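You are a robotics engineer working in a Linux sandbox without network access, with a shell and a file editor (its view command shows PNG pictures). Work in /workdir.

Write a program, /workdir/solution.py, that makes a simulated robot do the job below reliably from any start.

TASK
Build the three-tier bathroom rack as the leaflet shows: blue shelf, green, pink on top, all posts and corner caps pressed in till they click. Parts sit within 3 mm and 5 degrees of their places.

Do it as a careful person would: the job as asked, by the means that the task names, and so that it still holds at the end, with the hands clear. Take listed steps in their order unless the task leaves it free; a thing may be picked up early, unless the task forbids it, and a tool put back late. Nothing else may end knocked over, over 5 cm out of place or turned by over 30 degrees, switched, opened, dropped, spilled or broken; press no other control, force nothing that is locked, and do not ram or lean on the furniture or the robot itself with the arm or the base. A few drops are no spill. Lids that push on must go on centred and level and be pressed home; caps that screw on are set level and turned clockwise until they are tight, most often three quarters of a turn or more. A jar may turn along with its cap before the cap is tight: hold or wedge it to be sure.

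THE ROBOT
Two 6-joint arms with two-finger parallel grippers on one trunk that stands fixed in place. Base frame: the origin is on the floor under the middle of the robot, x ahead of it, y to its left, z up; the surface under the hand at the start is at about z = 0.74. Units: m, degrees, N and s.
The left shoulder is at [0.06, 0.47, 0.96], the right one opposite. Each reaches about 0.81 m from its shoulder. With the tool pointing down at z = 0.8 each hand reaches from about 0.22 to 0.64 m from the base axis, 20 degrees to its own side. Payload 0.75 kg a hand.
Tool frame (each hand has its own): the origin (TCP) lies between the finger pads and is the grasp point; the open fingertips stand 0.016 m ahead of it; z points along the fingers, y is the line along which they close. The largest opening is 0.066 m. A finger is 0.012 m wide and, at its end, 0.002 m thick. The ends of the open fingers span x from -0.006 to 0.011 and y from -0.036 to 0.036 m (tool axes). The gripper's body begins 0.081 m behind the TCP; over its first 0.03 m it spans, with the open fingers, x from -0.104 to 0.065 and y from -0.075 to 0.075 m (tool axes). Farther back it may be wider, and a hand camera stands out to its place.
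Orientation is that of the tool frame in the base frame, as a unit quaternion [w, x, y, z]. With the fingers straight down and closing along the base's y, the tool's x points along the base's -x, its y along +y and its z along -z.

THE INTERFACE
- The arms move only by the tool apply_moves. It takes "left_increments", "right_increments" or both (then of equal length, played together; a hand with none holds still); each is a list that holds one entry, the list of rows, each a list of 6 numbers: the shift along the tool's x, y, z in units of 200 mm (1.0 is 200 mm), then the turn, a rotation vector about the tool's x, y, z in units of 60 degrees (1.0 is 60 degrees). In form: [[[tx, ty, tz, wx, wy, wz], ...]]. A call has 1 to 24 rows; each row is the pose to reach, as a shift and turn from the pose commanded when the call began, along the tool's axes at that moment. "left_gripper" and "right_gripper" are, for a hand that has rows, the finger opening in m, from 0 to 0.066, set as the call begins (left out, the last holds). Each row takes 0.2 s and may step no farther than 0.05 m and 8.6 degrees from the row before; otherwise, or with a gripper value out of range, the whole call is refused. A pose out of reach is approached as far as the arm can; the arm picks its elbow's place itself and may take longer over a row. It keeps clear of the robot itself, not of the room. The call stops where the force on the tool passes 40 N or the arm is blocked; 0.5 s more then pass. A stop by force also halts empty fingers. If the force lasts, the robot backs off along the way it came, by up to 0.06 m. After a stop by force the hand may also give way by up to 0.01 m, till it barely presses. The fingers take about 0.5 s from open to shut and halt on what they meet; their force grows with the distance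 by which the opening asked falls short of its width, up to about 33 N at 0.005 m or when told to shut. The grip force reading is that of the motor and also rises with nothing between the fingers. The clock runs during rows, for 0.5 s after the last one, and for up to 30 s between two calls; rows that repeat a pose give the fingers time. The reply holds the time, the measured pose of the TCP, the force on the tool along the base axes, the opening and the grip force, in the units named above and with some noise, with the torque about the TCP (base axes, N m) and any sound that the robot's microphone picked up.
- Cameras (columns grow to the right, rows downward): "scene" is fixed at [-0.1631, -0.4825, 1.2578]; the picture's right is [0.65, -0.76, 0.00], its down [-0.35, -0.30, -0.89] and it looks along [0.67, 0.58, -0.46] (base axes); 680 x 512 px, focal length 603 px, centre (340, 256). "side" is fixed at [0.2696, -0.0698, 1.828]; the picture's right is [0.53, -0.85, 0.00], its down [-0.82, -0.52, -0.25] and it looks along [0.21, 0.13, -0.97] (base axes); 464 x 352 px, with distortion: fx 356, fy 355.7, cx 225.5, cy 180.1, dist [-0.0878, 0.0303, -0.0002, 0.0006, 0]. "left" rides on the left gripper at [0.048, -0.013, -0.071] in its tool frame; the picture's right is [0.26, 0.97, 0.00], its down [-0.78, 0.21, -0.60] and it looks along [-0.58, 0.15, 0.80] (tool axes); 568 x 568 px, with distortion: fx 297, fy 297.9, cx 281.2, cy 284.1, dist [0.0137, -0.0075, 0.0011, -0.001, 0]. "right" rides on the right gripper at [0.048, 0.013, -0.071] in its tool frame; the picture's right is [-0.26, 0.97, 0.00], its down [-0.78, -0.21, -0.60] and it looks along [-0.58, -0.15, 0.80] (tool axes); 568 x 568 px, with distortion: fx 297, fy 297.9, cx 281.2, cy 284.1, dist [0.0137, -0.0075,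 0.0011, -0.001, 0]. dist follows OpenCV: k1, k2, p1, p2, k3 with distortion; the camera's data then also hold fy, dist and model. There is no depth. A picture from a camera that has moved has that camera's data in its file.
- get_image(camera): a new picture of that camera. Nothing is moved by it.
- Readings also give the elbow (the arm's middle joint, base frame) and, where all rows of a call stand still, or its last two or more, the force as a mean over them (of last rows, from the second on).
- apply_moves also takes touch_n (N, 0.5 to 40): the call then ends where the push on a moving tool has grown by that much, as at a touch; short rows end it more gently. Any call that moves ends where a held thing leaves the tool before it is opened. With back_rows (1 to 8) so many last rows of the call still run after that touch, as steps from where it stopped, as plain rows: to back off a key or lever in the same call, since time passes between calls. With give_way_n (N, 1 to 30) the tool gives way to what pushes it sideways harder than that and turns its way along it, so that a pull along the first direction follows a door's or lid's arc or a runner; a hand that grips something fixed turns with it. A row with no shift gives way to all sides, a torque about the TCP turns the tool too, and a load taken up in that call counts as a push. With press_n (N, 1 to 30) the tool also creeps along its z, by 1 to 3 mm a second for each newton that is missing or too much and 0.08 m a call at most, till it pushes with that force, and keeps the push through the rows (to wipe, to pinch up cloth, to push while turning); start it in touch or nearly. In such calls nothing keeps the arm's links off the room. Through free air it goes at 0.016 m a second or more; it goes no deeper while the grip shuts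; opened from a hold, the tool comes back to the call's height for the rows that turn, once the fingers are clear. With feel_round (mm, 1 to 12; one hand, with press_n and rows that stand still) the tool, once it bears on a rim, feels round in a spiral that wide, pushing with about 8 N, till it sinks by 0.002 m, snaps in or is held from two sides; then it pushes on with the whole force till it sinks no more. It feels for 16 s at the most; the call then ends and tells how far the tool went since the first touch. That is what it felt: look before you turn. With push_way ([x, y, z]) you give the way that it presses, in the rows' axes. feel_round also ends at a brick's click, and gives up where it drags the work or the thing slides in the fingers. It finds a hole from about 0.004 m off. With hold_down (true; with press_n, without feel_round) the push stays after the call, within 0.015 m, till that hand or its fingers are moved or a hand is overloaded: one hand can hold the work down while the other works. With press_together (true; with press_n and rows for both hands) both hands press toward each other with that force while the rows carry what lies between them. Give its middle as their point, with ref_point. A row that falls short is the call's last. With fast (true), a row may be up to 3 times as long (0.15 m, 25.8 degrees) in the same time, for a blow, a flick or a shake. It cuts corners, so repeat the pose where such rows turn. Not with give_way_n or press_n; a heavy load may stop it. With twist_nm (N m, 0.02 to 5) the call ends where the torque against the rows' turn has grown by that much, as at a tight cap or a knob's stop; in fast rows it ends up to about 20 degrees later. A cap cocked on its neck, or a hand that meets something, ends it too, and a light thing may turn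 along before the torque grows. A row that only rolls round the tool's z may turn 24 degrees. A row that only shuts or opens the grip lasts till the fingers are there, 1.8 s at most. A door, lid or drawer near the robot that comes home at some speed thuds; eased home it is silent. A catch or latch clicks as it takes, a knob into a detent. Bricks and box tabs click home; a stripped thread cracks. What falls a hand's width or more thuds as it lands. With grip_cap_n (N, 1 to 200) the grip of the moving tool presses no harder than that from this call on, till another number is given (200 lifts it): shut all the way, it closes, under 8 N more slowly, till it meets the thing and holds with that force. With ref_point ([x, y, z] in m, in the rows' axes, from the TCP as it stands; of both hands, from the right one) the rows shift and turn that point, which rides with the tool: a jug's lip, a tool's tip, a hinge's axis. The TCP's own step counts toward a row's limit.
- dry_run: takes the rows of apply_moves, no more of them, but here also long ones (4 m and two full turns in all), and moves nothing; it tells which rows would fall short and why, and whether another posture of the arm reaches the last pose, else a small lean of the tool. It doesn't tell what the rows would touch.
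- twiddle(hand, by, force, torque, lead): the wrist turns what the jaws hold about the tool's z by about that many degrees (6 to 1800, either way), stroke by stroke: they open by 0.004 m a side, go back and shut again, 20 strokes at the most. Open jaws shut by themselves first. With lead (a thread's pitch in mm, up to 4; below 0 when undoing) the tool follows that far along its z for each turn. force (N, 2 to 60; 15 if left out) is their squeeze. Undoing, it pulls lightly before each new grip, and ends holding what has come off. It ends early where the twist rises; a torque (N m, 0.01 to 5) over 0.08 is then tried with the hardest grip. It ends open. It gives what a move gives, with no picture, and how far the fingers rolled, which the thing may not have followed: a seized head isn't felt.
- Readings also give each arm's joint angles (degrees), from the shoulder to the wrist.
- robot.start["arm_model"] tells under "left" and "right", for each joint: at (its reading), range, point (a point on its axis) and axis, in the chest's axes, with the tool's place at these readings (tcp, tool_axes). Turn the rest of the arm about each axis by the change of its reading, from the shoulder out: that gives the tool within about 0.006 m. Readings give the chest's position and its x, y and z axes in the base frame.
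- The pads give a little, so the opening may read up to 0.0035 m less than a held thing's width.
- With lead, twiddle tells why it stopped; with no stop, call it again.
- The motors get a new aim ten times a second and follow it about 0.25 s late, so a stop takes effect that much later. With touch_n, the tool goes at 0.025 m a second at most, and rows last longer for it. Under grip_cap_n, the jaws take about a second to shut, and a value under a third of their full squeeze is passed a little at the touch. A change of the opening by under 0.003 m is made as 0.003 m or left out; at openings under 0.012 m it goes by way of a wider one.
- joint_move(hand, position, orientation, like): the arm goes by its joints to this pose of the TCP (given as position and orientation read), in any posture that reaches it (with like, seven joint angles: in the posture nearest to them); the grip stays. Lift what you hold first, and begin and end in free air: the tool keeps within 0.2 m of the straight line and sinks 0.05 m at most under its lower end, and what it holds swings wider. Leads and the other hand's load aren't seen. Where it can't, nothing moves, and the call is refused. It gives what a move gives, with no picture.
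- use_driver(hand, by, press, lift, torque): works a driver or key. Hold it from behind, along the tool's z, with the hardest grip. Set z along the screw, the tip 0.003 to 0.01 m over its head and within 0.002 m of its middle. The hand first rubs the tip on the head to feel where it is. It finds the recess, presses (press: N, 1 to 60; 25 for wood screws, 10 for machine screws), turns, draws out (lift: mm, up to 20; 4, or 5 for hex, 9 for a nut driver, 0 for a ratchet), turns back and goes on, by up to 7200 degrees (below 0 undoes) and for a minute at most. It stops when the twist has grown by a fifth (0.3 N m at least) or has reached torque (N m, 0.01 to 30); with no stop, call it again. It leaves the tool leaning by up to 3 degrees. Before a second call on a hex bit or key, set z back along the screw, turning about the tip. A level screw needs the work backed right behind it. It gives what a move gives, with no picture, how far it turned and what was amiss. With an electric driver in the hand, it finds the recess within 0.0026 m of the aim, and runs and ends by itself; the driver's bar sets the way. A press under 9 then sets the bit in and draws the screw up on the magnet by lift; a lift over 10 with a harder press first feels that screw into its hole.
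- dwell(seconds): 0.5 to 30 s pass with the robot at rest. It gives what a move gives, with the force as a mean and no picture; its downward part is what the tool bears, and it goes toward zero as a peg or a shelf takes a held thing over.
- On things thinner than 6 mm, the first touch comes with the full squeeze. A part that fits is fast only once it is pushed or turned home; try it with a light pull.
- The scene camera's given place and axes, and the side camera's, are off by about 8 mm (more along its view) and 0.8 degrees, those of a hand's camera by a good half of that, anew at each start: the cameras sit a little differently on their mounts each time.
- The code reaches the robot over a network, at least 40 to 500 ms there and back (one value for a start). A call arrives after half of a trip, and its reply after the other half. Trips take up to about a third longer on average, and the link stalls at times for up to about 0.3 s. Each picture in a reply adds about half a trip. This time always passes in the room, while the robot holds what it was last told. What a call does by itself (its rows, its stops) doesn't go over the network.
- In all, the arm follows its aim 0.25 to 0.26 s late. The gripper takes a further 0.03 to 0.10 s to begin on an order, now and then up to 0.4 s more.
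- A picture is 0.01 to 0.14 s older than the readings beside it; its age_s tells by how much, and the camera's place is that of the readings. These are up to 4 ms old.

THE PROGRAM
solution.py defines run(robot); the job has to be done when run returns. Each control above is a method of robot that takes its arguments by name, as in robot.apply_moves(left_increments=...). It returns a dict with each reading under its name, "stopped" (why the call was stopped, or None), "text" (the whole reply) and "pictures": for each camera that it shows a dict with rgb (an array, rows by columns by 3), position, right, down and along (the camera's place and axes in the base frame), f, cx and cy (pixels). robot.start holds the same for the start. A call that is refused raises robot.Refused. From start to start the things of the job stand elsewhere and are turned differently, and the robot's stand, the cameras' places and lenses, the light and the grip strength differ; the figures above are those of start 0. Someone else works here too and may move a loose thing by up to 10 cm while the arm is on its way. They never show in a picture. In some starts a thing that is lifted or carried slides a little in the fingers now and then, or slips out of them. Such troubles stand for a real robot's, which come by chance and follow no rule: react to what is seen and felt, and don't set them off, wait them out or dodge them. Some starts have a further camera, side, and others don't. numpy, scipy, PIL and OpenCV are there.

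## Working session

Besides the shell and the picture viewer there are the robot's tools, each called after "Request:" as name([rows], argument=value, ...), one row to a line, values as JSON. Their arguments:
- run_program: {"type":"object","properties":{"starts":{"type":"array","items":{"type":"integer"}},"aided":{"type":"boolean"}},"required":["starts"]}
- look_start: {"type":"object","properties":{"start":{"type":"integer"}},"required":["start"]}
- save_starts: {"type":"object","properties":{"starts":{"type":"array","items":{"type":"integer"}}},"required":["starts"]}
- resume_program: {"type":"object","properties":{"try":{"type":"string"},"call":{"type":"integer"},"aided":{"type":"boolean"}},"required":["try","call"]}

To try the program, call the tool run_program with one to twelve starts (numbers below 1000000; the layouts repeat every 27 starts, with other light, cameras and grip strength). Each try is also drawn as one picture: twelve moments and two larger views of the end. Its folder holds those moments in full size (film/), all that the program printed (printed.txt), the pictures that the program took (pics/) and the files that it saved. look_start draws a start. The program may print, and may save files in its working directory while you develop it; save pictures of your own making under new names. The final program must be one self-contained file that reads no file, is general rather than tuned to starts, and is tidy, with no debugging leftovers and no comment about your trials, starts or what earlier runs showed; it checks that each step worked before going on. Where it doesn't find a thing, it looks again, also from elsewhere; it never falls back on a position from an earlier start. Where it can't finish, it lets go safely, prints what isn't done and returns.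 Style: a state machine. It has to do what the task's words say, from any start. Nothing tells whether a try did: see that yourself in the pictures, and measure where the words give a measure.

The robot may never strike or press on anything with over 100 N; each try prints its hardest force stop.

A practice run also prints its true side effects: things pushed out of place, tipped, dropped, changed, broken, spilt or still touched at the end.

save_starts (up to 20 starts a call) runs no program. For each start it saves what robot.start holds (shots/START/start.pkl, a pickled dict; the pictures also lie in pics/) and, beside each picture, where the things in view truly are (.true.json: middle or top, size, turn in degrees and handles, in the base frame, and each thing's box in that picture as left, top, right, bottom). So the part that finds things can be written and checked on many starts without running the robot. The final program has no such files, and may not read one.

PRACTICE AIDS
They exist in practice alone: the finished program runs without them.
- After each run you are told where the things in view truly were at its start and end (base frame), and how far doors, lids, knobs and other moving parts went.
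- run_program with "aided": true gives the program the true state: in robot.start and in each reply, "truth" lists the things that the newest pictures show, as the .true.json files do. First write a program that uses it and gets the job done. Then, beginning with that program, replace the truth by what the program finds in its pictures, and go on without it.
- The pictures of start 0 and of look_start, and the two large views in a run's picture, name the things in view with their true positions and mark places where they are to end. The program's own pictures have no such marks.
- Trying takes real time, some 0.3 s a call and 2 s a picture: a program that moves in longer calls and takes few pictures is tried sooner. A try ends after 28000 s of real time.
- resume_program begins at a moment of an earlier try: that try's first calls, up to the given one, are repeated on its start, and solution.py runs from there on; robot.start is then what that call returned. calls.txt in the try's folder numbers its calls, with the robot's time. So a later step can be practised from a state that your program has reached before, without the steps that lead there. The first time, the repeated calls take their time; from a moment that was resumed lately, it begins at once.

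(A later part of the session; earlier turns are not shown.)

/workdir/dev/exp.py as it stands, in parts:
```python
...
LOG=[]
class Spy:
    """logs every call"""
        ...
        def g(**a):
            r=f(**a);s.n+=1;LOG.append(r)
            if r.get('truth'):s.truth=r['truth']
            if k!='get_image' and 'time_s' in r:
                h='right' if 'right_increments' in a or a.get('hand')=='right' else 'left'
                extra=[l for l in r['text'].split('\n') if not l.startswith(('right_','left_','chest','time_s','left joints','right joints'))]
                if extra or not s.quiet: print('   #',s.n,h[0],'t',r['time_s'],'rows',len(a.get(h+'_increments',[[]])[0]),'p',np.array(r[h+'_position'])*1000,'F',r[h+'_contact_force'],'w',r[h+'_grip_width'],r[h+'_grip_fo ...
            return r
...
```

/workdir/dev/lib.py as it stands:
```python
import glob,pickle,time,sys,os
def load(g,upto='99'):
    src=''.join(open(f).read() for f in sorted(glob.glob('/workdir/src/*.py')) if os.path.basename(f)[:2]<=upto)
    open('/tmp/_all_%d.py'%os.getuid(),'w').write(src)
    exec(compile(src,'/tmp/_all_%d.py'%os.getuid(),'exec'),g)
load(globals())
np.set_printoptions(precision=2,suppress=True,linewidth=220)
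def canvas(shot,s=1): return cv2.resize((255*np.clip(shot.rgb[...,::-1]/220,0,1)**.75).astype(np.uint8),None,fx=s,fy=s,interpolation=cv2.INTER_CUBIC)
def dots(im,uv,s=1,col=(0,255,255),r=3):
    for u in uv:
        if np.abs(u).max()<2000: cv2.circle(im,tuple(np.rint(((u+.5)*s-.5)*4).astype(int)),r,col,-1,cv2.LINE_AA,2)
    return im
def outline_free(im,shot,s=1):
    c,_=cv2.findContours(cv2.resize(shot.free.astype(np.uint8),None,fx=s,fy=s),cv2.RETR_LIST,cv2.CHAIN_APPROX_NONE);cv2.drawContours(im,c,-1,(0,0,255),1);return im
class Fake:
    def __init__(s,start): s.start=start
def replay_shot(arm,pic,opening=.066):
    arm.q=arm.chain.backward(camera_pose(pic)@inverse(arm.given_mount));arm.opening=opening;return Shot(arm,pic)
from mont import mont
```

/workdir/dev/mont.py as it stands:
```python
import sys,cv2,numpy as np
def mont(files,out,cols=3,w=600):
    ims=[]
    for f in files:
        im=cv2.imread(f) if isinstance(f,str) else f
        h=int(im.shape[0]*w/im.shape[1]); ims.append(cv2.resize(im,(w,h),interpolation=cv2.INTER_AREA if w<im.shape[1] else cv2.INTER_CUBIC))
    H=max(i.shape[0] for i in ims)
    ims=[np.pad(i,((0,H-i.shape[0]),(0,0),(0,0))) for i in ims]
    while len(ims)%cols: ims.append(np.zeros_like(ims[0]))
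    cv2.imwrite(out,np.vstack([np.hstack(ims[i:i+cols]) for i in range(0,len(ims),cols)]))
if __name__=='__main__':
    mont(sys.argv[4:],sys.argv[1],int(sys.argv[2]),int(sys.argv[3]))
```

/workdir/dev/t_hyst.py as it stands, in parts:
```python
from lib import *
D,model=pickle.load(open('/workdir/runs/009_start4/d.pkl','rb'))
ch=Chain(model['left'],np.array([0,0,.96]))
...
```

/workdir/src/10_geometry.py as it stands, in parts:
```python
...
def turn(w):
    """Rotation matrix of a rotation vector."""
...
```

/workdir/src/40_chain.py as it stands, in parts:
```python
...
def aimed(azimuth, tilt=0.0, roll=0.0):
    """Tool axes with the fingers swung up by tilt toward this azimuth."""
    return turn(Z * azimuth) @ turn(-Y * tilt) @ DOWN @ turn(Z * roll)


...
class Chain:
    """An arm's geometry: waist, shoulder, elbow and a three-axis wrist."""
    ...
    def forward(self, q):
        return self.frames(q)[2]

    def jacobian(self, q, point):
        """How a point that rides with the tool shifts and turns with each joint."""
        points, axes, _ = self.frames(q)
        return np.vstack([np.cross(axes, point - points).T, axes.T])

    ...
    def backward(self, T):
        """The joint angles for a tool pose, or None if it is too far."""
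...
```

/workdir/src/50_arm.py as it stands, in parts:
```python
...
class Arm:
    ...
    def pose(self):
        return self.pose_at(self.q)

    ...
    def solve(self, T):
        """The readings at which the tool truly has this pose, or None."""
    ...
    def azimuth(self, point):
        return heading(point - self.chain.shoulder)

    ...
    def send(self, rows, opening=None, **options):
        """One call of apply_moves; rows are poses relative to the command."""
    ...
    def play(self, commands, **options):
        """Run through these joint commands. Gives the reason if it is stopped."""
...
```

View /workdir/v/hyst.png

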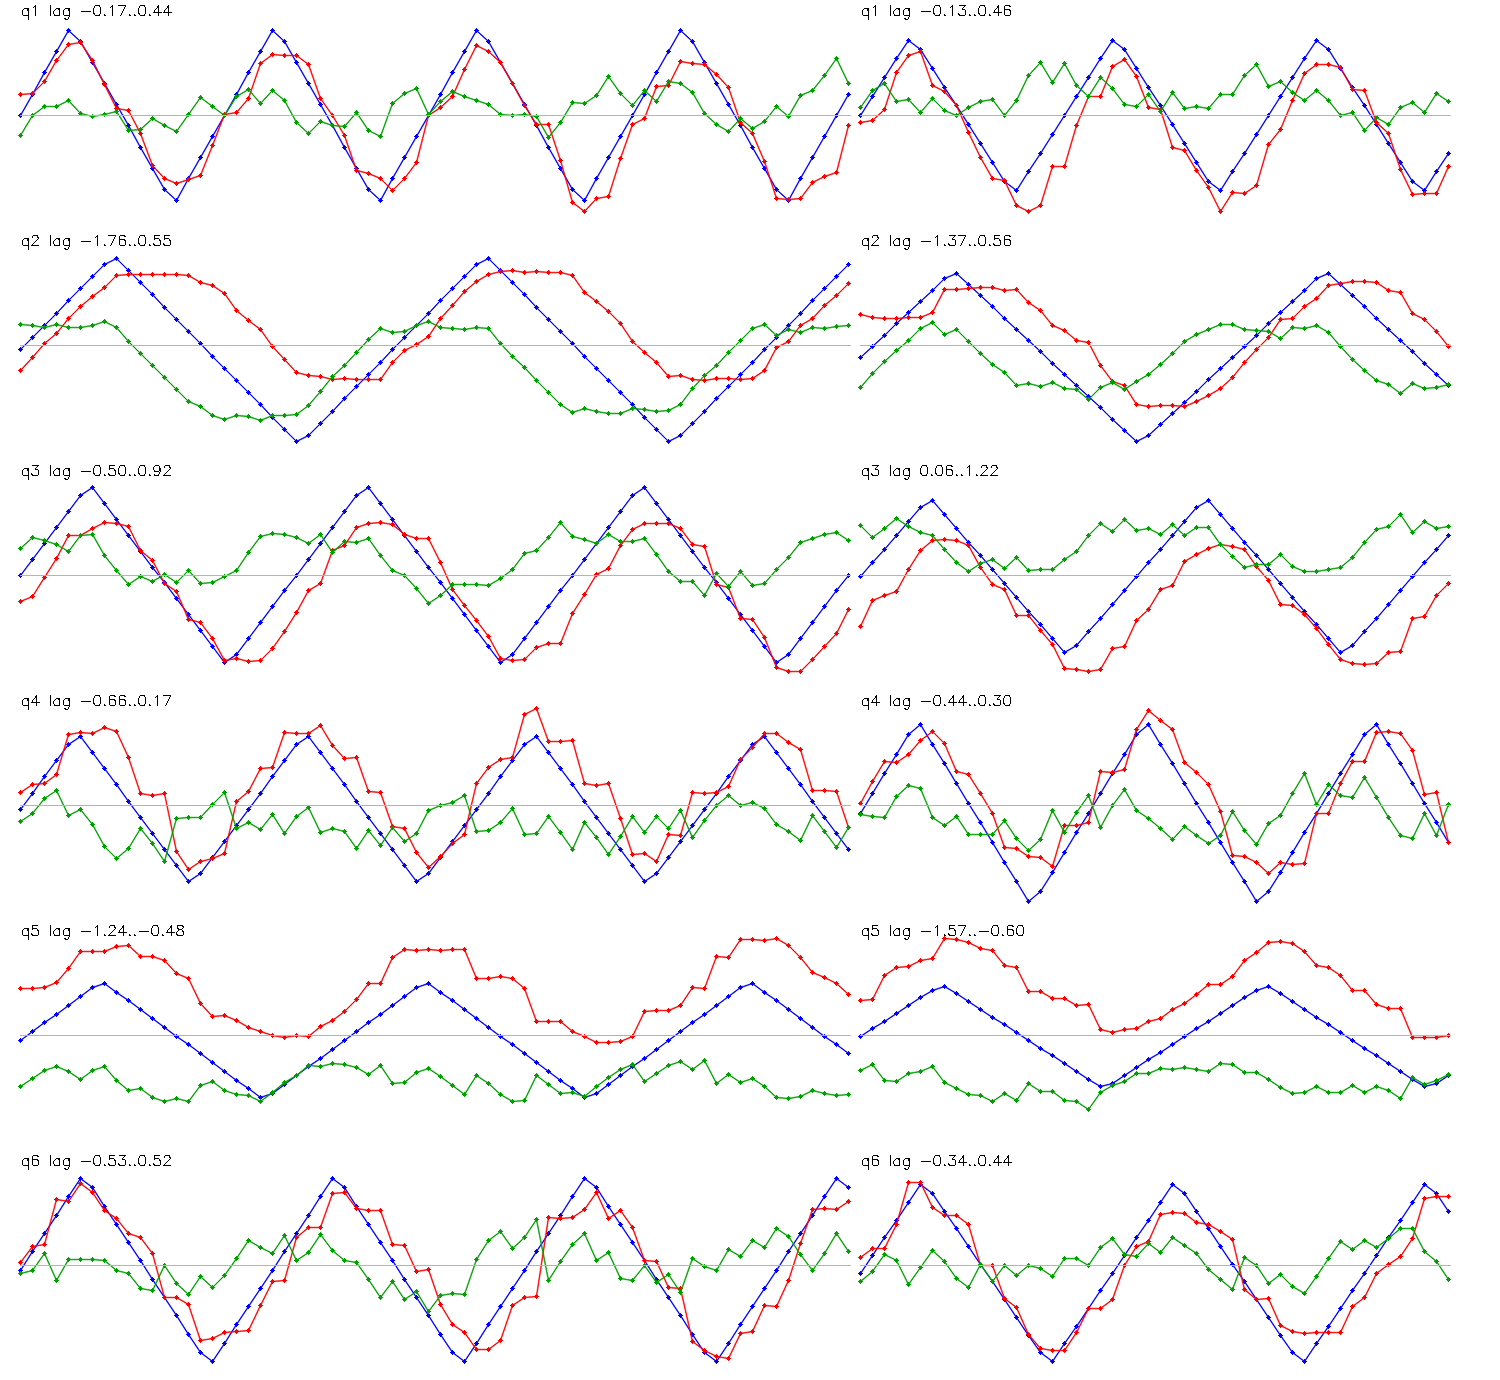

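```bash
cd /workdir; cat > dev/t_hyst2.py <<'E'
from lib import *
D,model=pickle.load(open('/workdir/runs/009_start4/d.pkl','rb'))
ch=Chain(model['left'],np.array([0,0,.96]))
C=np.array([d[0] for d in D]);Q=np.array([d[1] for d in D]);F=np.array([d[2] for d in D]);M=np.array([d[3] for d in D]);t=np.array([d[4] for d in D])
L=(C-Q)/DEG
for a,b in((0,70),(70,120)):
    A=np.c_[L[a:b],np.ones(b-a)]
    Yv=np.c_[F,M][a:b]
    co,res,_,_=np.linalg.lstsq(A,Yv,rcond=None)
    print(co.T,'\nres',(Yv-A@co).std(0),'sd',Yv.std(0))
    J=ch.jacobian(Q[a],ch.forward(Q[a])[:3,3])
    print('pinv JvT\n',np.linalg.pinv(J[:3].T),'\npinv JwT\n',np.linalg.pinv(J[3:].T),'\ninv JT\n',np.linalg.inv(J.T))
# cartesian lag
for i in range(30):
    print(i,gap(ch.forward(C[i]),ch.forward(Q[i]))/np.repeat([MM,DEG],3),(Q[i]-Q[i-1])/DEG,(C[i]-C[i-1])/DEG)
E
cd dev; python3 t_hyst2.py; python3 - <<'E'
import pickle
L=pickle.load(open('/workdir/runs/008_start4/log.pkl','rb'))
for r in L[62:70]:
    print(r['text']);print()
E
```

```text
[[-1.54 -3.32  9.63 -1.44  4.64  2.03  0.11]
 [-2.32  2.11 -5.91 -0.66 -3.17 -0.61 -0.46]
 [-0.32  2.71  2.99 -0.24 -0.98 -0.24 -0.99]
 [ 0.06  0.   -0.02 -0.07 -0.29 -0.03 -0.26]
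 [ 0.14 -0.01 -0.1   0.08 -0.39  0.15 -0.28]
 [ 0.01 -0.    0.01  0.11 -0.    0.1   0.03]] 
res [1.59 1.18 0.72 0.09 0.12 0.03] sd [5.48 3.44 2.43 0.12 0.16 0.04]
pinv JvT
 [[ 1.06  1.09 -1.78  0.43 -1.66  0.  ]
 [ 1.74 -0.66  1.08  0.71  1.   -0.  ]
 [-0.   -2.4   0.06  0.    1.03 -0.  ]] 
pinv JwT
 [[ 0.25  0.17  0.17  0.99  0.18 -0.25]
 [-0.15  0.29  0.29 -0.6   0.28  0.15]
 [ 0.5  -0.   -0.   -0.    0.   -0.5 ]] 
inv JT
 [[ 1.23  2.41 -3.93 -0.    1.53  1.24]
 [ 2.02 -1.46  2.39  0.   -0.93  2.02]
 [-0.   -1.67 -1.15 -0.01  2.81  0.01]
 [-0.4   0.29 -0.48  0.99  0.71 -0.91]
 [ 0.25  0.48 -0.79 -0.61  1.16  0.56]
 [ 0.    0.   -0.   -0.    0.   -1.  ]]
[[-3.73 -5.42  5.42  0.27  6.68  1.22  2.85]
 [-0.39  2.22 -2.92 -0.61 -3.    0.64 -0.78]
 [-3.6   1.09  4.6  -0.11  1.96  1.39 -0.44]
 [-0.23 -0.03 -0.08 -0.19 -0.16  0.03 -0.1 ]
 [-0.27 -0.07 -0.23  0.09 -0.38  0.25 -0.23]
 [ 0.05 -0.    0.01  0.13 -0.01  0.08 -0.02]] 
res [1.3  0.67 1.19 0.06 0.12 0.02] sd [5.02 2.18 2.49 0.09 0.2  0.04]
pinv JvT
 [[ 0.94  1.6  -1.63  0.64 -2.12  0.  ]
 [ 2.22 -0.68  0.69  1.5   0.9  -0.  ]
 [-0.   -2.57 -0.93  0.    1.09 -0.  ]] 
pinv JwT
 [[ 0.13  0.13  0.13  0.96  0.13 -0.15]
 [-0.06  0.31  0.31 -0.41  0.31  0.06]
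 [ 0.5  -0.   -0.   -0.01  0.   -0.5 ]] 
inv JT
 [[ 1.36  3.01 -3.01  0.02  0.    1.35]
 [ 3.2  -1.28  1.28  0.05 -0.01  3.18]
 [ 0.   -0.98 -2.49 -0.    3.48  0.01]
 [-0.64  0.26 -0.25  0.95  0.39 -0.91]
 [ 0.27  0.6  -0.6  -0.4   0.91  0.39]
 [ 0.01  0.   -0.   -0.01  0.   -0.99]]
0 [-1.24 -1.33 -5.64 -0.15  0.08  0.03] [ -7.88  33.11 -19.32   0.48 -13.94  -0.81] [ -8.17  34.59 -19.83   0.28 -14.07  -0.73]
1 [-1.96  0.79 -6.32  0.09  0.31  0.1 ] [0.01 0.3  0.09 0.09 0.01 0.18] [0.16 0.28 0.28 0.19 0.16 0.21]
2 [-1.58  1.78 -5.73  0.24  0.28 -0.11] [0.09 0.33 0.33 0.02 0.01 0.02] [0.16 0.28 0.28 0.19 0.16 0.21]
3 [-1.44  2.02 -5.82  0.35  0.3   0.15] [0.16 0.23 0.35 0.1  0.09 0.52] [0.16 0.28 0.28 0.19 0.16 0.21]
4 [-0.69  0.89 -4.78 -0.02  0.17  0.11] [ 0.12  0.35  0.41  0.47  0.26 -0.02] [0.16 0.28 0.28 0.19 0.16 0.21]
5 [-2.11  1.17 -5.97  0.1   0.27 -0.03] [ 0.01  0.28 -0.01  0.03  0.31  0.21] [-0.08  0.28  0.28  0.09  0.16  0.21]
6 [-3.12  0.96 -6.3   0.09  0.53  0.05] [-0.14  0.24  0.13 -0.02  0.   -0.11] [-0.16  0.28  0.14 -0.19  0.16 -0.1 ]
7 [-1.8  -0.59 -5.43 -0.2   0.46  0.22] [-0.18  0.19  0.1   0.07  0.01 -0.2 ] [-0.16  0.28 -0.28 -0.19  0.08 -0.21]
8 [ 0.53 -2.32 -3.34 -0.64 -0.06  0.44] [-0.19  0.29 -0.01 -0.05  0.1  -0.09] [-0.16  0.14 -0.28 -0.19 -0.16 -0.21]
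9 [ 2.5  -4.36 -0.25 -0.93 -0.72  0.26] [-0.02  0.02 -0.05 -0.3   0.01 -0.17] [-0.16 -0.28 -0.28 -0.19 -0.16 -0.21]
10 [ 2.51 -3.45  1.32 -0.82 -0.91  0.31] [-0.18  0.01 -0.42 -0.42 -0.2  -0.04] [-0.16 -0.28 -0.28 -0.19 -0.16 -0.21]
11 [ 4.02 -4.29  3.74 -1.23 -1.29  0.52] [-0.25 -0.01 -0.18 -0.02  0.   -0.19] [-0.16 -0.28 -0.28 -0.19 -0.16 -0.21]
12 [ 3.42 -5.2   5.26 -1.51 -1.38  0.28] [-0.1  -0.01 -0.4   0.02 -0.09 -0.5 ] [-0.16 -0.28 -0.28 -0.19 -0.16 -0.21]
13 [ 5.02 -4.79  8.04 -1.34 -1.91  0.18] [-0.04  0.01 -0.15 -0.69 -0.22 -0.01] [-0.08 -0.28 -0.28 -0.19 -0.16 -0.21]
14 [ 5.04 -3.56  9.22 -1.39 -2.03  0.44] [ 0.03 -0.01 -0.49 -0.2  -0.09 -0.07] [ 0.16 -0.28 -0.28 -0.19 -0.16 -0.21]
15 [ 6.   -3.04 11.18 -1.42 -2.06  0.36] [ 0.04 -0.18 -0.04  0.1  -0.47 -0.42] [ 0.16 -0.28 -0.28  0.09 -0.16 -0.21]
16 [ 5.99 -3.04 12.89 -1.37 -2.24  0.33] [ 0.23 -0.06 -0.29  0.04 -0.23  0.02] [ 0.16 -0.28 -0.28  0.19 -0.16 -0.1 ]
17 [ 5.91 -3.16 13.24 -1.35 -2.45  0.05] [ 0.24 -0.19 -0.38  0.05  0.01  0.07] [ 0.16 -0.28 -0.28  0.19 -0.16  0.21]
18 [ 5.28 -2.93 12.03 -1.58 -2.14  0.21] [ 0.02 -0.38  0.03  0.61 -0.09  0.01] [ 0.16 -0.28  0.14  0.19 -0.16  0.21]
19 [ 4.05 -1.41 10.82 -1.39 -1.96  0.03] [ 0.1  -0.25 -0.04  0.12 -0.13  0.01] [ 0.16 -0.28  0.28  0.19 -0.16  0.21]
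20 [ 2.48 -1.69 10.25 -1.4  -1.86  0.03] [ 0.28 -0.19  0.01  0.26 -0.07  0.29] [ 0.16 -0.28  0.28  0.19 -0.16  0.21]
21 [ 2.17 -0.04  9.08 -1.1  -1.66  0.1 ] [ 0.07 -0.4   0.22  0.01 -0.08  0.27] [ 0.16 -0.28  0.28  0.19  0.08  0.21]
22 [ 0.99 -0.77  9.   -1.16 -1.39 -0.07] [-0.01 -0.29  0.29  0.41 -0.03  0.01] [-0.08 -0.28  0.28  0.19  0.16  0.21]
23 [ 0.5  -1.26  9.03 -0.98 -1.4  -0.05] [ 0.   -0.3   0.33 -0.01  0.03  0.5 ] [-0.16 -0.28  0.28  0.19  0.16  0.21]
24 [ 0.09 -1.43  7.87 -0.75 -1.19 -0.28] [-0.08 -0.08  0.39 -0.   -0.02  0.12] [-0.16  0.14  0.28  0.09  0.16  0.21]
25 [-1.19 -0.83  4.72 -0.73 -0.67 -0.24] [-0.26 -0.03  0.11  0.1   0.2   0.  ] [-0.16  0.28  0.28 -0.19  0.16  0.21]
26 [-0.23 -1.52  3.49 -0.65 -0.61 -0.11] [-0.13 -0.07  0.59 -0.24  0.11  0.39] [-0.16  0.28  0.28 -0.19  0.16  0.21]
27 [-1.67 -0.81  0.74 -0.45 -0.21  0.02] [-0.16  0.03  0.09 -0.16  0.17  0.01] [-0.16  0.28  0.28 -0.19  0.16 -0.1 ]
28 [-1.73 -0.56 -1.28 -0.48  0.06  0.25] [-0.27 -0.01  0.3   0.01  0.22 -0.19] [-0.16  0.28  0.28 -0.19  0.16 -0.21]
29 [-2.37 -0.64 -3.7  -0.2   0.16  0.2 ] [-0.02 -0.01  0.07 -0.4   0.29 -0.01] [-0.16  0.28  0.14 -0.19  0.16 -0.21]
time_s: 164.4
left_position: [0.3589, 0.4686, 1.0977]
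left_orientation: [-0.012, -0.044, 0.999, 0.008]
left_contact_force: [0.4, -0.4, 0.7]
left_moment: [-0.03, 0.0, -0.03]
left_grip_width: 0.066
left_grip_force: 0.1
left_joint angles: [0.8, -10.1, 0.0, 94.1, -0.9, 97.5, 5.6]
left_elbow: [0.0662, 0.4702, 1.266]
right_position: [0.3576, -0.4778, 1.0976]
right_orientation: [0.003, 0.01, 1.0, -0.014]
right_contact_force: [7.6, 1.7, 1.9]
right_moment: [0.04, -0.22, -0.06]
right_grip_width: 0.066
right_grip_force: 0.0
right_joint angles: [-0.4, -11.6, 0.0, 95.6, -1.6, 95.7, 0.5]
right_elbow: [0.0579, -0.4699, 1.2659]
right joints allow a turn about the tool's z of: [170.0, -170.0]
chest position: [0.0001, 0.0, 0.96]
chest axes: [[1.0, 0.0, 0.0], [0.0, 1.0, 0.0], [0.0, 0.0, 1.0]]

time_s: 169.2
left_position: [0.4575, 0.1081, 0.8942]
left_orientation: [-0.007, 0.321, 0.947, 0.012]
left_contact_force: [-11.0, 10.3, 0.2]
left_moment: [0.16, 0.17, -0.02]
left_grip_width: 0.066
left_grip_force: 0.0
left_joint angles: [42.7, 42.3, 0.0, 56.9, -1.0, 82.1, 5.4]
left_elbow: [0.2409, 0.3031, 1.142]
right_position: [0.3569, -0.478, 1.0977]
right_orientation: [0.003, 0.01, 1.0, -0.014]
right_contact_force: [5.5, -0.2, 1.3]
right_moment: [0.05, -0.22, -0.01]
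right_grip_width: 0.066
right_grip_force: 0.0
right_joint angles: [-0.5, -11.7, 0.0, 95.7, -1.6, 95.8, 0.4]
right_elbow: [0.057, -0.47, 1.2661]
left joints allow a turn about the tool's z of: [180.0, -170.0]
chest position: [0.0001, 0.0, 0.96]
chest axes: [[1.0, 0.0, 0.0], [0.0, 1.0, 0.0], [0.0, 0.0, 1.0]]

taken

time_s: 170.8
left_position: [0.4576, 0.1075, 0.8942]
left_orientation: [-0.006, 0.321, 0.947, 0.012]
left_contact_force: [-6.6, 6.0, 0.7]
left_mean force: [-7.71, 7.37, 0.03]
left_moment: [0.23, 0.17, -0.01]
left_grip_width: 0.04
left_grip_force: 0.0
left_joint angles: [42.7, 42.3, 0.0, 56.9, -1.0, 82.0, 5.4]
left_elbow: [0.2409, 0.3031, 1.142]
right_position: [0.3567, -0.4781, 1.0977]
right_orientation: [0.003, 0.01, 1.0, -0.014]
right_contact_force: [4.6, 0.6, 1.8]
right_mean force: [5.46, 0.31, 1.19]
right_moment: [0.04, -0.16, 0.01]
right_grip_width: 0.066
right_grip_force: 0.0
right_joint angles: [-0.5, -11.7, 0.0, 95.7, -1.6, 95.8, 0.4]
right_elbow: [0.057, -0.47, 1.2661]
left joints allow a turn about the tool's z of: [180.0, -170.0]
chest position: [0.0001, 0.0, 0.96]
chest axes: [[1.0, 0.0, 0.0], [0.0, 1.0, 0.0], [0.0, 0.0, 1.0]]

time_s: 172.2
left_position: [0.4584, 0.1093, 0.8588]
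left_orientation: [-0.014, 0.318, 0.948, 0.012]
left_contact_force: [-2.2, 0.7, 2.8]
left_moment: [0.12, 0.11, -0.02]
left_grip_width: 0.04
left_grip_force: 0.0
left_joint angles: [42.4, 44.7, 0.0, 59.4, -0.6, 78.0, 5.4]
left_elbow: [0.2471, 0.299, 1.1309]
right_position: [0.3566, -0.4782, 1.0977]
right_orientation: [0.003, 0.01, 1.0, -0.014]
right_contact_force: [4.9, 0.6, 1.3]
right_moment: [-0.02, -0.13, -0.02]
right_grip_width: 0.066
right_grip_force: 0.1
right_joint angles: [-0.5, -11.8, 0.0, 95.7, -1.6, 95.8, 0.4]
right_elbow: [0.057, -0.47, 1.2661]
left joints allow a turn about the tool's z of: [180.0, -170.0]
chest position: [0.0001, 0.0, 0.96]
chest axes: [[1.0, 0.0, 0.0], [0.0, 1.0, 0.0], [0.0, 0.0, 1.0]]

time_s: 173.2
left_position: [0.4595, 0.1059, 0.862]
left_orientation: [-0.011, 0.317, 0.948, 0.005]
left_contact_force: [-8.6, 7.9, -0.9]
left_moment: [0.15, 0.06, 0.01]
left_grip_width: 0.04
left_grip_force: 0.0
left_joint angles: [42.3, 44.7, 0.0, 58.7, 0.0, 78.0, 5.3]
left_elbow: [0.2471, 0.299, 1.1309]
right_position: [0.3565, -0.4782, 1.0978]
right_orientation: [0.003, 0.01, 1.0, -0.014]
right_contact_force: [5.4, -1.0, 1.2]
right_moment: [0.01, -0.17, 0.0]
right_grip_width: 0.066
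right_grip_force: 0.1
right_joint angles: [-0.5, -11.8, 0.0, 95.7, -1.6, 95.8, 0.4]
right_elbow: [0.057, -0.47, 1.2661]
left joints allow a turn about the tool's z of: [180.0, -170.0]
chest position: [0.0001, 0.0, 0.96]
chest axes: [[1.0, 0.0, 0.0], [0.0, 1.0, 0.0], [0.0, 0.0, 1.0]]

time_s: 174.2
left_position: [0.4597, 0.1057, 0.8623]
left_orientation: [-0.01, 0.321, 0.947, 0.005]
left_contact_force: [-9.8, 8.6, -1.0]
left_moment: [-0.1, -0.18, 0.0]
left_grip_width: 0.04
left_grip_force: 0.1
left_joint angles: [42.3, 44.7, 0.0, 58.6, 0.0, 78.0, 4.8]
left_elbow: [0.2471, 0.299, 1.1309]
right_position: [0.3564, -0.4783, 1.0978]
right_orientation: [0.003, 0.01, 1.0, -0.014]
right_contact_force: [5.9, 0.8, 0.3]
right_moment: [0.04, -0.13, -0.01]
right_grip_width: 0.066
right_grip_force: 0.0
right_joint angles: [-0.5, -11.8, 0.0, 95.8, -1.6, 95.8, 0.4]
right_elbow: [0.057, -0.47, 1.2661]
left joints allow a turn about the tool's z of: [180.0, -170.0]
chest position: [0.0001, 0.0, 0.96]
chest axes: [[1.0, 0.0, 0.0], [0.0, 1.0, 0.0], [0.0, 0.0, 1.0]]

time_s: 175.2
left_position: [0.4598, 0.1059, 0.8645]
left_orientation: [-0.012, 0.316, 0.949, 0.006]
left_contact_force: [-11.4, 10.3, -0.7]
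left_moment: [-0.15, -0.23, -0.03]
left_grip_width: 0.04
left_grip_force: 0.0
left_joint angles: [42.3, 44.8, 0.0, 58.1, 0.0, 78.6, 5.5]
left_elbow: [0.2471, 0.299, 1.1309]
right_position: [0.3561, -0.4784, 1.0976]
right_orientation: [0.003, 0.01, 1.0, -0.014]
right_contact_force: [4.7, 1.2, 1.4]
right_moment: [0.02, -0.11, -0.02]
right_grip_width: 0.066
right_grip_force: 0.1
right_joint angles: [-0.5, -11.8, 0.0, 95.8, -1.6, 95.8, 0.4]
right_elbow: [0.057, -0.47, 1.2661]
left joints allow a turn about the tool's z of: [180.0, -170.0]
chest position: [0.0001, 0.0, 0.96]
chest axes: [[1.0, 0.0, 0.0], [0.0, 1.0, 0.0], [0.0, 0.0, 1.0]]
```

```bash
cd /workdir; cat > solution.py <<'E'
import sys;sys.path.insert(0,'/workdir/dev')
from exp import *
def run(robot):
    robot=Spy(robot);robot.quiet=True
    L=Arm(robot,'left');D=[]
    L.command=L.chain.backward(pose(DOWN,L.pose[:3,3]))
    p=np.array((.42,.25,.86));q0=L.solve(pose(aimed(L.azimuth(p)),p))
    L.play([L.command+(q0-L.command)*(k+1)/12 for k in range(12)])
    def go(tag,cs):
        b=L.q.copy();L.play(cs);r=LOG[-1];print(tag,'dq',(L.q-b)/DEG,'lag',(L.command-L.q)/DEG,'F',L.force,r.get('left_mean force'),r['left_moment'])
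        D.append((tag,L.command.copy(),L.q.copy(),L.force.copy(),np.array(r['left_moment']),r['time_s']))
    for i in range(10):go('still',[q0]*2)
    for i in range(25):go('tiny ',[q0+(i+1)*.04*DEG]*2)
    q1=L.command.copy()
    band=np.array([.2,1.05,.45,.3,.3,.3])*DEG
    for i in range(8):
        cs=[q1+band*a*(-1)**k for k,a in enumerate((2,1.6,1.3,1,.8,.6)) for _ in range(2)]
        go('dith ',[q1+(q1-c)*(-1)**i for c in cs]+[q1]*2)
    for i in range(10):
        go('back ',[q1-2.5*DEG*k/4 for k in range(1,5)])
        go('appr ',[q1-2.5*DEG*(1-np.sin(np.pi/2*k/(12 if i<5 else 4))) for k in range(1,13 if i<5 else 5)])
    pickle.dump((D,robot.start['arm_model']),open('d.pkl','wb'))
E
```

```text
(no output)
```

Request:
run_program(starts=[4], aided=true)

```text
start 4: the program ran to its end; ended at 101 s after 64 calls; force stops 0; side effects: none; picture: runs/010_start4/film.png
truly, at the start (base frame, m): blue shelf middle [0.563, 0.258, 0.761], turned 27.0 degrees; green shelf middle [0.364, 0.536, 0.757], turned 100.0 degrees; pink shelf middle [0.576, 0.52, 0.757], turned 84.0 degrees; rack post middle [0.514, 0.103, 0.795], turned 87.0 degrees; rack post middle [0.511, 0.051, 0.795], turned 87.0 degrees; rack post middle [0.508, -0.001, 0.795], turned 87.0 degrees; rack post middle [0.506, -0.053, 0.795], turned 87.0 degrees; rack post middle [0.456, 0.106, 0.795], turned 87.0 degrees; rack post middle [0.453, 0.054, 0.795], turned 87.0 degrees; rack post middle [0.451, 0.002, 0.795], turned 87.0 degrees; rack post middle [0.448, -0.05, 0.795], turned 87.0 degrees; corner cap middle [0.525, -0.123, 0.751], turned -154.0 degrees; corner cap middle [0.345, -0.007, 0.751], turned -92.0 degrees; corner cap middle [0.62, 0.092, 0.751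], turned -26.0 degrees; corner cap middle [0.341, 0.182, 0.751], turned -161.0 degrees; post stand middle [0.452, 0.028, 0.751], turned -93.0 degrees
truly, at the end (base frame, m): blue shelf middle [0.563, 0.258, 0.761], turned 27.0 degrees; green shelf middle [0.364, 0.536, 0.757], turned 100.0 degrees; pink shelf middle [0.576, 0.52, 0.757], turned 84.0 degrees; rack post middle [0.514, 0.103, 0.795], turned 87.0 degrees; rack post middle [0.511, 0.051, 0.795], turned 87.0 degrees; rack post middle [0.508, -0.001, 0.795], turned 87.0 degrees; rack post middle [0.506, -0.053, 0.795], turned 87.0 degrees; rack post middle [0.456, 0.106, 0.795], turned 87.0 degrees; rack post middle [0.453, 0.054, 0.795], turned 87.0 degrees; rack post middle [0.451, 0.002, 0.795], turned 87.0 degrees; rack post middle [0.448, -0.05, 0.795], turned 87.0 degrees; corner cap middle [0.525, -0.123, 0.751], turned -154.0 degrees; corner cap middle [0.345, -0.007, 0.751], turned -92.0 degrees; corner cap middle [0.62, 0.092, 0.751], turned -26.0 degrees; corner cap middle [0.341, 0.182, 0.751], turned -161.0 degrees; post stand middle [0.452, 0.028, 0.751], turned -93.0 degrees
6 -4.8] None [0.2, 0.19, -0.04]
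appr  dq [2.28 0.38 1.74 2.12 1.94 2.02] lag [ 0.06  0.59  0.15  0.17 -0.17 -0.  ] F [ 1.9 -1.6  2.7] None [-0.11, -0.09, 0.0]
back  dq [-2.34 -0.28 -1.93 -2.05 -1.72 -2.31] lag [-0.1  -1.63 -0.42 -0.27 -0.95 -0.19] F [-1.2  1.2 -4.3] None [0.09, 0.24, 0.0]
appr  dq [2.26 0.3  1.9  2.43 1.7  2.2 ] lag [ 0.14  0.56  0.18 -0.2  -0.16  0.11] F [ 1.2 -0.9  2.8] None [-0.2, -0.19, -0.03]
back  dq [-2.15 -0.47 -1.82 -2.39 -1.79 -2.  ] lag [-0.21 -1.47 -0.5  -0.31 -0.87 -0.39] F [-1.1  0.9 -4.4] None [0.1, 0.13, -0.08]
appr  dq [2.21 0.46 1.81 1.97 1.88 2.29] lag [ 0.08  0.57  0.19  0.22 -0.25 -0.18] F [ 1.  -1.6  1.7] None [-0.13, -0.15, 0.06]
back  dq [-2.37 -0.39 -1.78 -1.77 -1.88 -2.59] lag [-0.05 -1.54 -0.53 -0.51 -0.87 -0.1 ] F [-1.1  0.3 -3.5] None [0.22, 0.16, -0.07]
appr  dq [2.42 0.46 1.7  1.81 1.91 2.49] lag [ 0.03  0.5   0.26  0.18 -0.28 -0.09] F [ 0.7 -0.4  1.9] None [-0.15, -0.15, 0.03]
back  dq [-2.32 -0.31 -2.1  -2.11 -1.61 -2.3 ] lag [-0.15 -1.69 -0.13 -0.21 -1.17 -0.29] F [ 0.2  0.4 -3.9] None [0.18, 0.16, -0.09]
appr  dq [2.22 0.36 2.01 2.19 1.69 2.29] lag [ 0.13  0.45  0.36  0.1  -0.35 -0.08] F [ 1.3 -1.1  1.5] None [-0.14, -0.12, 0.07]
back  dq [-2.23 -0.68 -1.36 -1.92 -2.29 -2.4 ] lag [-0.13 -1.37 -0.78 -0.48 -0.56 -0.18] F [ 0.4  1.1 -4.2] None [0.18, 0.15, -0.06]
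appr  dq [2.23 0.64 1.44 1.92 2.29 2.3 ] lag [ 0.13  0.5   0.28  0.1  -0.35  0.02] F [ 0.3 -0.4  1.9] None [-0.17, -0.14, 0.05]
back  dq [-2.26 -0.32 -1.89 -1.81 -1.87 -2.4 ] lag [-0.11 -1.69 -0.33 -0.58 -0.98 -0.08] F [ 0.2  0.5 -4.1] None [0.19, 0.2, -0.11]
appr  dq [2.34 0.46 1.71 1.81 1.81 2.42] lag [ 0.05  0.35  0.46  0.1  -0.29  0.  ] F [ 0.8 -0.9  2.7] None [-0.13, -0.17, 0.05]
back  dq [-2.32 -0.52 -1.62 -1.91 -1.92 -2.22] lag [-0.13 -1.63 -0.42 -0.48 -0.86 -0.28] F [ 0.6  0.5 -3.8] None [0.18, 0.21, -0.08]
appr  dq [2.18 0.37 1.82 2.09 1.82 1.91] lag [ 0.19  0.5   0.26 -0.08 -0.18  0.31] F [ 1.7 -1.9  3.5] None [-0.06, -0.02, 0.13]
back  dq [-2.17 -0.3  -1.94 -2.18 -1.63 -1.89] lag [-0.14 -1.7  -0.3  -0.39 -1.05 -0.3 ] F [-0.1  0.4 -4.8] None [0.2, 0.17, -0.07]
appr  dq [2.22 0.36 1.82 1.95 1.68 2.31] lag [ 0.14  0.44  0.38  0.16 -0.24 -0.11] F [ 2.3 -1.2  2.4] None [-0.16, -0.18, 0.04]
back  dq [-2.26 -0.42 -1.7  -2.05 -1.79 -2.4 ] lag [-0.1  -1.64 -0.42 -0.29 -0.95 -0.21] F [-0.8  0.2 -4.3] None [0.15, 0.19, -0.02]
appr  dq [2.22 0.44 1.62 2.2  2.04 2.27] lag [ 0.17  0.41  0.46  0.02 -0.49  0.02] F [0.9 0.3 1.8] None [-0.21, -0.19, 0.04]
```

```bash
cd /workdir; head -48 runs/010_start4/printed.txt
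```

```text
still dq [-0.08  0.08  0.16 -0.01 -0.25 -0.02] lag [-0.15  0.48  0.46 -0.2  -0.97  0.33] F [ 1.4 -1.   3.6] [1.97, -1.09, 3.68] [0.15, 0.21, -0.02]
still dq [-0.01  0.01  0.08 -0.   -0.01  0.31] lag [-0.13  0.47  0.38 -0.19 -0.96  0.02] F [ 2.8 -2.1  2.5] [2.33, -1.19, 3.11] [0.18, 0.24, 0.01]
still dq [ 0.02 -0.    0.    0.01  0.    0.  ] lag [-0.15  0.47  0.37 -0.2  -0.96  0.01] F [ 1.4 -1.3  3.3] [2.1, -1.38, 3.34] [0.18, 0.2, -0.04]
still dq [-0.   -0.    0.07 -0.   -0.03 -0.  ] lag [-0.15  0.48  0.31 -0.2  -0.93  0.01] F [ 1.6 -1.6  3.3] [1.86, -0.84, 2.94] [0.14, 0.2, 0.02]
still dq [-0.01  0.02  0.02 -0.01  0.01 -0.  ] lag [-0.14  0.46  0.29 -0.19 -0.95  0.01] F [ 1.7 -0.4  3.2] [1.65, -0.8, 2.76] [0.16, 0.17, 0.01]
still dq [-0.01  0.06  0.04 -0.   -0.06 -0.  ] lag [-0.14  0.4   0.25 -0.19 -0.88  0.01] F [ 1.1 -0.9  2.2] [1.52, -0.64, 2.37] [0.13, 0.16, -0.02]
still dq [-0.02 -0.01  0.06  0.01 -0.03  0.02] lag [-0.12  0.41  0.19 -0.2  -0.86 -0.  ] F [1.2 0.1 2.4] [1.07, -0.4, 2.39] [0.14, 0.11, -0.04]
still dq [-0.    0.02  0.01 -0.   -0.   -0.  ] lag [-0.11  0.39  0.18 -0.2  -0.85 -0.  ] F [0.  0.  1.9] [0.56, -0.53, 2.49] [0.12, 0.16, -0.03]
still dq [-0.01  0.01 -0.02 -0.01  0.   -0.  ] lag [-0.1   0.38  0.2  -0.19 -0.86 -0.  ] F [0.1 0.1 2.5] [0.5, -0.11, 2.55] [0.14, 0.11, -0.02]
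still dq [0.   0.   0.01 0.   0.   0.  ] lag [-0.11  0.38  0.19 -0.19 -0.86 -0.  ] F [ 0.8 -0.5  2.4] [0.47, -0.28, 2.15] [0.06, 0.09, 0.06]
tiny  dq [-0.    0.02  0.    0.   -0.11 -0.  ] lag [-0.06  0.4   0.23 -0.15 -0.71  0.04] F [ 1.3 -1.7  3.1] None [0.18, 0.2, 0.02]
tiny  dq [-0.   -0.02  0.09 -0.   -0.09 -0.  ] lag [-0.02  0.46  0.17 -0.11 -0.58  0.08] F [ 1.8 -1.   2. ] None [0.15, 0.22, 0.06]
tiny  dq [0.   0.18 0.03 0.   0.42 0.09] lag [ 0.01  0.32  0.18 -0.07 -0.96  0.03] F [-4.8  3.2  0. ] None [-0.14, -0.16, -0.02]
tiny  dq [ 0.    0.01 -0.01  0.   -0.01  0.  ] lag [ 0.05  0.35  0.23 -0.04 -0.91  0.07] F [-4.5  3.4  1. ] None [-0.15, -0.15, 0.01]
tiny  dq [ 0.03  0.01  0.    0.01 -0.    0.  ] lag [ 0.06  0.38  0.27 -0.01 -0.87  0.11] F [-2.   2.1  1.8] None [0.0, 0.04, 0.04]
tiny  dq [0.   0.   0.01 0.   0.   0.  ] lag [ 0.09  0.41  0.3   0.03 -0.83  0.15] F [ 1.4 -1.7  2.2] None [0.1, 0.14, 0.04]
tiny  dq [ 0.07  0.09 -0.03 -0.02 -0.13  0.01] lag [ 0.06  0.36  0.37  0.08 -0.66  0.18] F [ 2.3 -1.9  3.2] None [0.13, 0.19, 0.06]
tiny  dq [ 0.02 -0.    0.08  0.48 -0.01  0.06] lag [ 0.08  0.4   0.33 -0.36 -0.61  0.15] F [-1.8  2.2  1.3] None [-0.23, -0.18, 0.02]
tiny  dq [ 0.    0.07  0.03 -0.    0.03  0.  ] lag [ 0.12  0.37  0.34 -0.31 -0.6   0.19] F [ 1.6 -1.   3.4] None [-0.04, 0.07, 0.06]
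tiny  dq [-0.   -0.    0.07  0.01 -0.01  0.02] lag [ 0.16  0.41  0.31 -0.28 -0.55  0.21] F [ 2.3 -1.1  2.7] None [0.02, 0.06, 0.07]
tiny  dq [0.02 0.1  0.03 0.02 0.12 0.  ] lag [ 0.19  0.35  0.33 -0.26 -0.63  0.25] F [-2.7  0.8  1.5] None [-0.11, -0.23, 0.03]
tiny  dq [-0.    0.02  0.02 -0.01  0.02  0.  ] lag [ 0.23  0.37  0.35 -0.21 -0.61  0.29] F [ 0.6 -0.7  2.5] None [0.0, -0.02, 0.05]
tiny  dq [ 0.09  0.01  0.02 -0.01  0.    0.1 ] lag [ 0.18  0.4   0.36 -0.17 -0.57  0.23] F [ 1.3 -1.2  2.5] None [0.02, 0.04, 0.02]
tiny  dq [ 0.01 -0.01  0.08  0.   -0.02  0.  ] lag [ 0.21  0.45  0.32 -0.13 -0.51  0.27] F [ 1.2 -0.3  2. ] None [-0.15, -0.22, 0.03]
tiny  dq [ 0.16  0.05 -0.02  0.01  0.07  0.11] lag [ 0.09  0.44  0.38 -0.1  -0.54  0.2 ] F [ 1.2 -1.9  1.5] None [-0.05, -0.16, -0.01]
tiny  dq [ 0.   -0.02  0.2  -0.02 -0.    0.08] lag [ 0.13  0.5   0.22 -0.04 -0.5   0.16] F [ 1.  -1.1  2. ] None [0.05, 0.12, 0.03]
tiny  dq [ 0.01  0.05  0.03 -0.   -0.05  0.  ] lag [ 0.16  0.49  0.23 -0.   -0.42  0.2 ] F [ 1.5 -1.4  3.4] None [0.04, 0.08, 0.04]
tiny  dq [ 0.15  0.07 -0.01  0.    0.06  0.09] lag [ 0.05  0.46  0.28  0.04 -0.44  0.15] F [ 1.  -0.6  2.4] None [-0.07, -0.12, 0.02]
tiny  dq [ 0.01  0.04  0.08  0.   -0.01  0.  ] lag [ 0.08  0.46  0.24  0.07 -0.39  0.19] F [ 2.6 -1.1  2. ] None [-0.02, -0.08, 0.07]
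tiny  dq [ 0.13 -0.01  0.08 -0.02  0.01  0.52] lag [-0.01  0.51  0.2   0.13 -0.36 -0.29] F [-1.   0.1  1.2] None [-0.15, -0.19, 0.0]
tiny  dq [-0.    0.01  0.12 -0.   -0.01 -0.  ] lag [ 0.03  0.55  0.12  0.17 -0.31 -0.25] F [ 2.4 -1.3  3.2] None [0.02, 0.04, 0.04]
tiny  dq [ 0.03  0.01  0.09  0.42  0.01 -0.2 ] lag [ 0.05  0.58  0.07 -0.21 -0.29 -0.01] F [-1.1  0.2  2.1] None [-0.11, -0.22, 0.0]
tiny  dq [-0.01  0.14 -0.03  0.01  0.16 -0.  ] lag [ 0.09  0.48  0.14 -0.18 -0.4   0.03] F [-2.3  0.2  1.4] None [-0.12, -0.2, 0.01]
tiny  dq [-0.    0.02  0.02 -0.01  0.02  0.  ] lag [ 0.13  0.5   0.16 -0.14 -0.38  0.07] F [ 0.8 -1.   2.7] None [-0.01, -0.05, 0.0]
tiny  dq [0.01 0.05 0.02 0.   0.04 0.  ] lag [ 0.16  0.49  0.18 -0.1  -0.38  0.1 ] F [ 0.5 -0.8  1.9] None [-0.11, -0.18, 0.04]
dith  dq [ 0.22  0.73  0.39 -0.02  0.18  0.08] lag [-0.06 -0.24 -0.22 -0.07 -0.56  0.02] F [ 0.2  0.4 -0.4] None [0.06, 0.02, -0.01]
dith  dq [-0.21  0.28 -0.12  0.23 -0.02 -0.07] lag [ 0.14 -0.52 -0.1  -0.3  -0.54  0.1 ] F [-0.6  0.2 -2.7] None [-0.12, -0.17, 0.02]
dith  dq [ 0.19 -0.28  0.2  -0.18  0.11  0.3 ] lag [-0.05 -0.24 -0.3  -0.12 -0.64 -0.2 ] F [ 0.9 -0.4 -1.1] None [0.07, 0.29, 0.0]
dith  dq [-0.18  0.37 -0.27  0.08 -0.18 -0.31] lag [ 0.13 -0.61 -0.02 -0.21 -0.47  0.11] F [ 3.5 -1.3 -1.6] None [-0.08, -0.06, 0.01]
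dith  dq [ 0.07 -0.37  0.12 -0.01  0.19  0.02] lag [ 0.06 -0.24 -0.14 -0.19 -0.65  0.1 ] F [-3.6  1.3 -1.2] None [-0.09, -0.24, -0.04]
dith  dq [ 0.05  0.17  0.08  0.06 -0.19  0.17] lag [ 0.01 -0.41 -0.22 -0.25 -0.47 -0.07] F [-1.6  0.7 -1.5] None [-0.11, -0.09, -0.01]
dith  dq [ 0.06 -0.08 -0.   -0.04  0.19 -0.07] lag [-0.05 -0.33 -0.22 -0.21 -0.66 -0.  ] F [-0.7 -0.9 -0.5] None [-0.08, 0.02, -0.01]
dith  dq [-0.13  0.13 -0.18  0.18 -0.19 -0.02] lag [ 0.08 -0.46 -0.04 -0.39 -0.47  0.01] F [ 2.1 -1.8 -1. ] None [-0.06, -0.04, 0.03]
back  dq [-2.26 -1.43 -1.93 -2.68 -2.24 -2.01] lag [-0.16 -1.53 -0.61 -0.21 -0.73 -0.48] F [ 1.1  0.6 -4.8] None [0.2, 0.19, -0.04]
appr  dq [2.28 0.38 1.74 2.12 1.94 2.02] lag [ 0.06  0.59  0.15  0.17 -0.17 -0.  ] F [ 1.9 -1.6  2.7] None [-0.11, -0.09, 0.0]
back  dq [-2.34 -0.28 -1.93 -2.05 -1.72 -2.31] lag [-0.1  -1.63 -0.42 -0.27 -0.95 -0.19] F [-1.2  1.2 -4.3] None [0.09, 0.24, 0.0]
appr  dq [2.26 0.3  1.9  2.43 1.7  2.2 ] lag [ 0.14  0.56  0.18 -0.2  -0.16  0.11] F [ 1.2 -0.9  2.8] None [-0.2, -0.19, -0.03]
back  dq [-2.15 -0.47 -1.82 -2.39 -1.79 -2.  ] lag [-0.21 -1.47 -0.5  -0.31 -0.87 -0.39] F [-1.1  0.9 -4.4] None [0.1, 0.13, -0.08]
```

```bash
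cd /workdir; cat > solution.py <<'E'
import sys;sys.path.insert(0,'/workdir/dev')
from exp import *
def run(robot):
    robot=Spy(robot);robot.quiet=True
    L=Arm(robot,'left');D=[]
    L.command=L.chain.backward(pose(DOWN,L.pose[:3,3]))
    p=np.array((.42,.25,.86));q0=L.solve(pose(aimed(L.azimuth(p)),p))
    L.play([L.command+(q0-L.command)*(k+1)/12 for k in range(12)])
    def go(tag,T):
        b=L.q.copy();P=L.pose;L.send([T,T]);r=LOG[-1];g=gap(L.pose,P);R=P[:3,:3]
        print(tag,'dq',(L.q-b)/DEG,'d',R.T@g[:3]/MM,R.T@g[3:]/DEG,'F',R.T@L.force,R.T@r['left_moment'])
    go('pre',pose(turn(Z*2*DEG)))
    for i in range(24):go('rz',pose(turn(Z*.07*DEG)))
    go('pre',pose(turn(Y*3*DEG)))
    for i in range(24):go('ry',pose(turn(Y*.07*DEG)))
    go('pre',pose(None,Y*.005))
    for i in range(20):go('ty',pose(None,Y*.00025))
    go('pre',pose(None,X*.01))
    for i in range(20):go('tx',pose(None,X*.00025))
E
```

```text
(no output)
```

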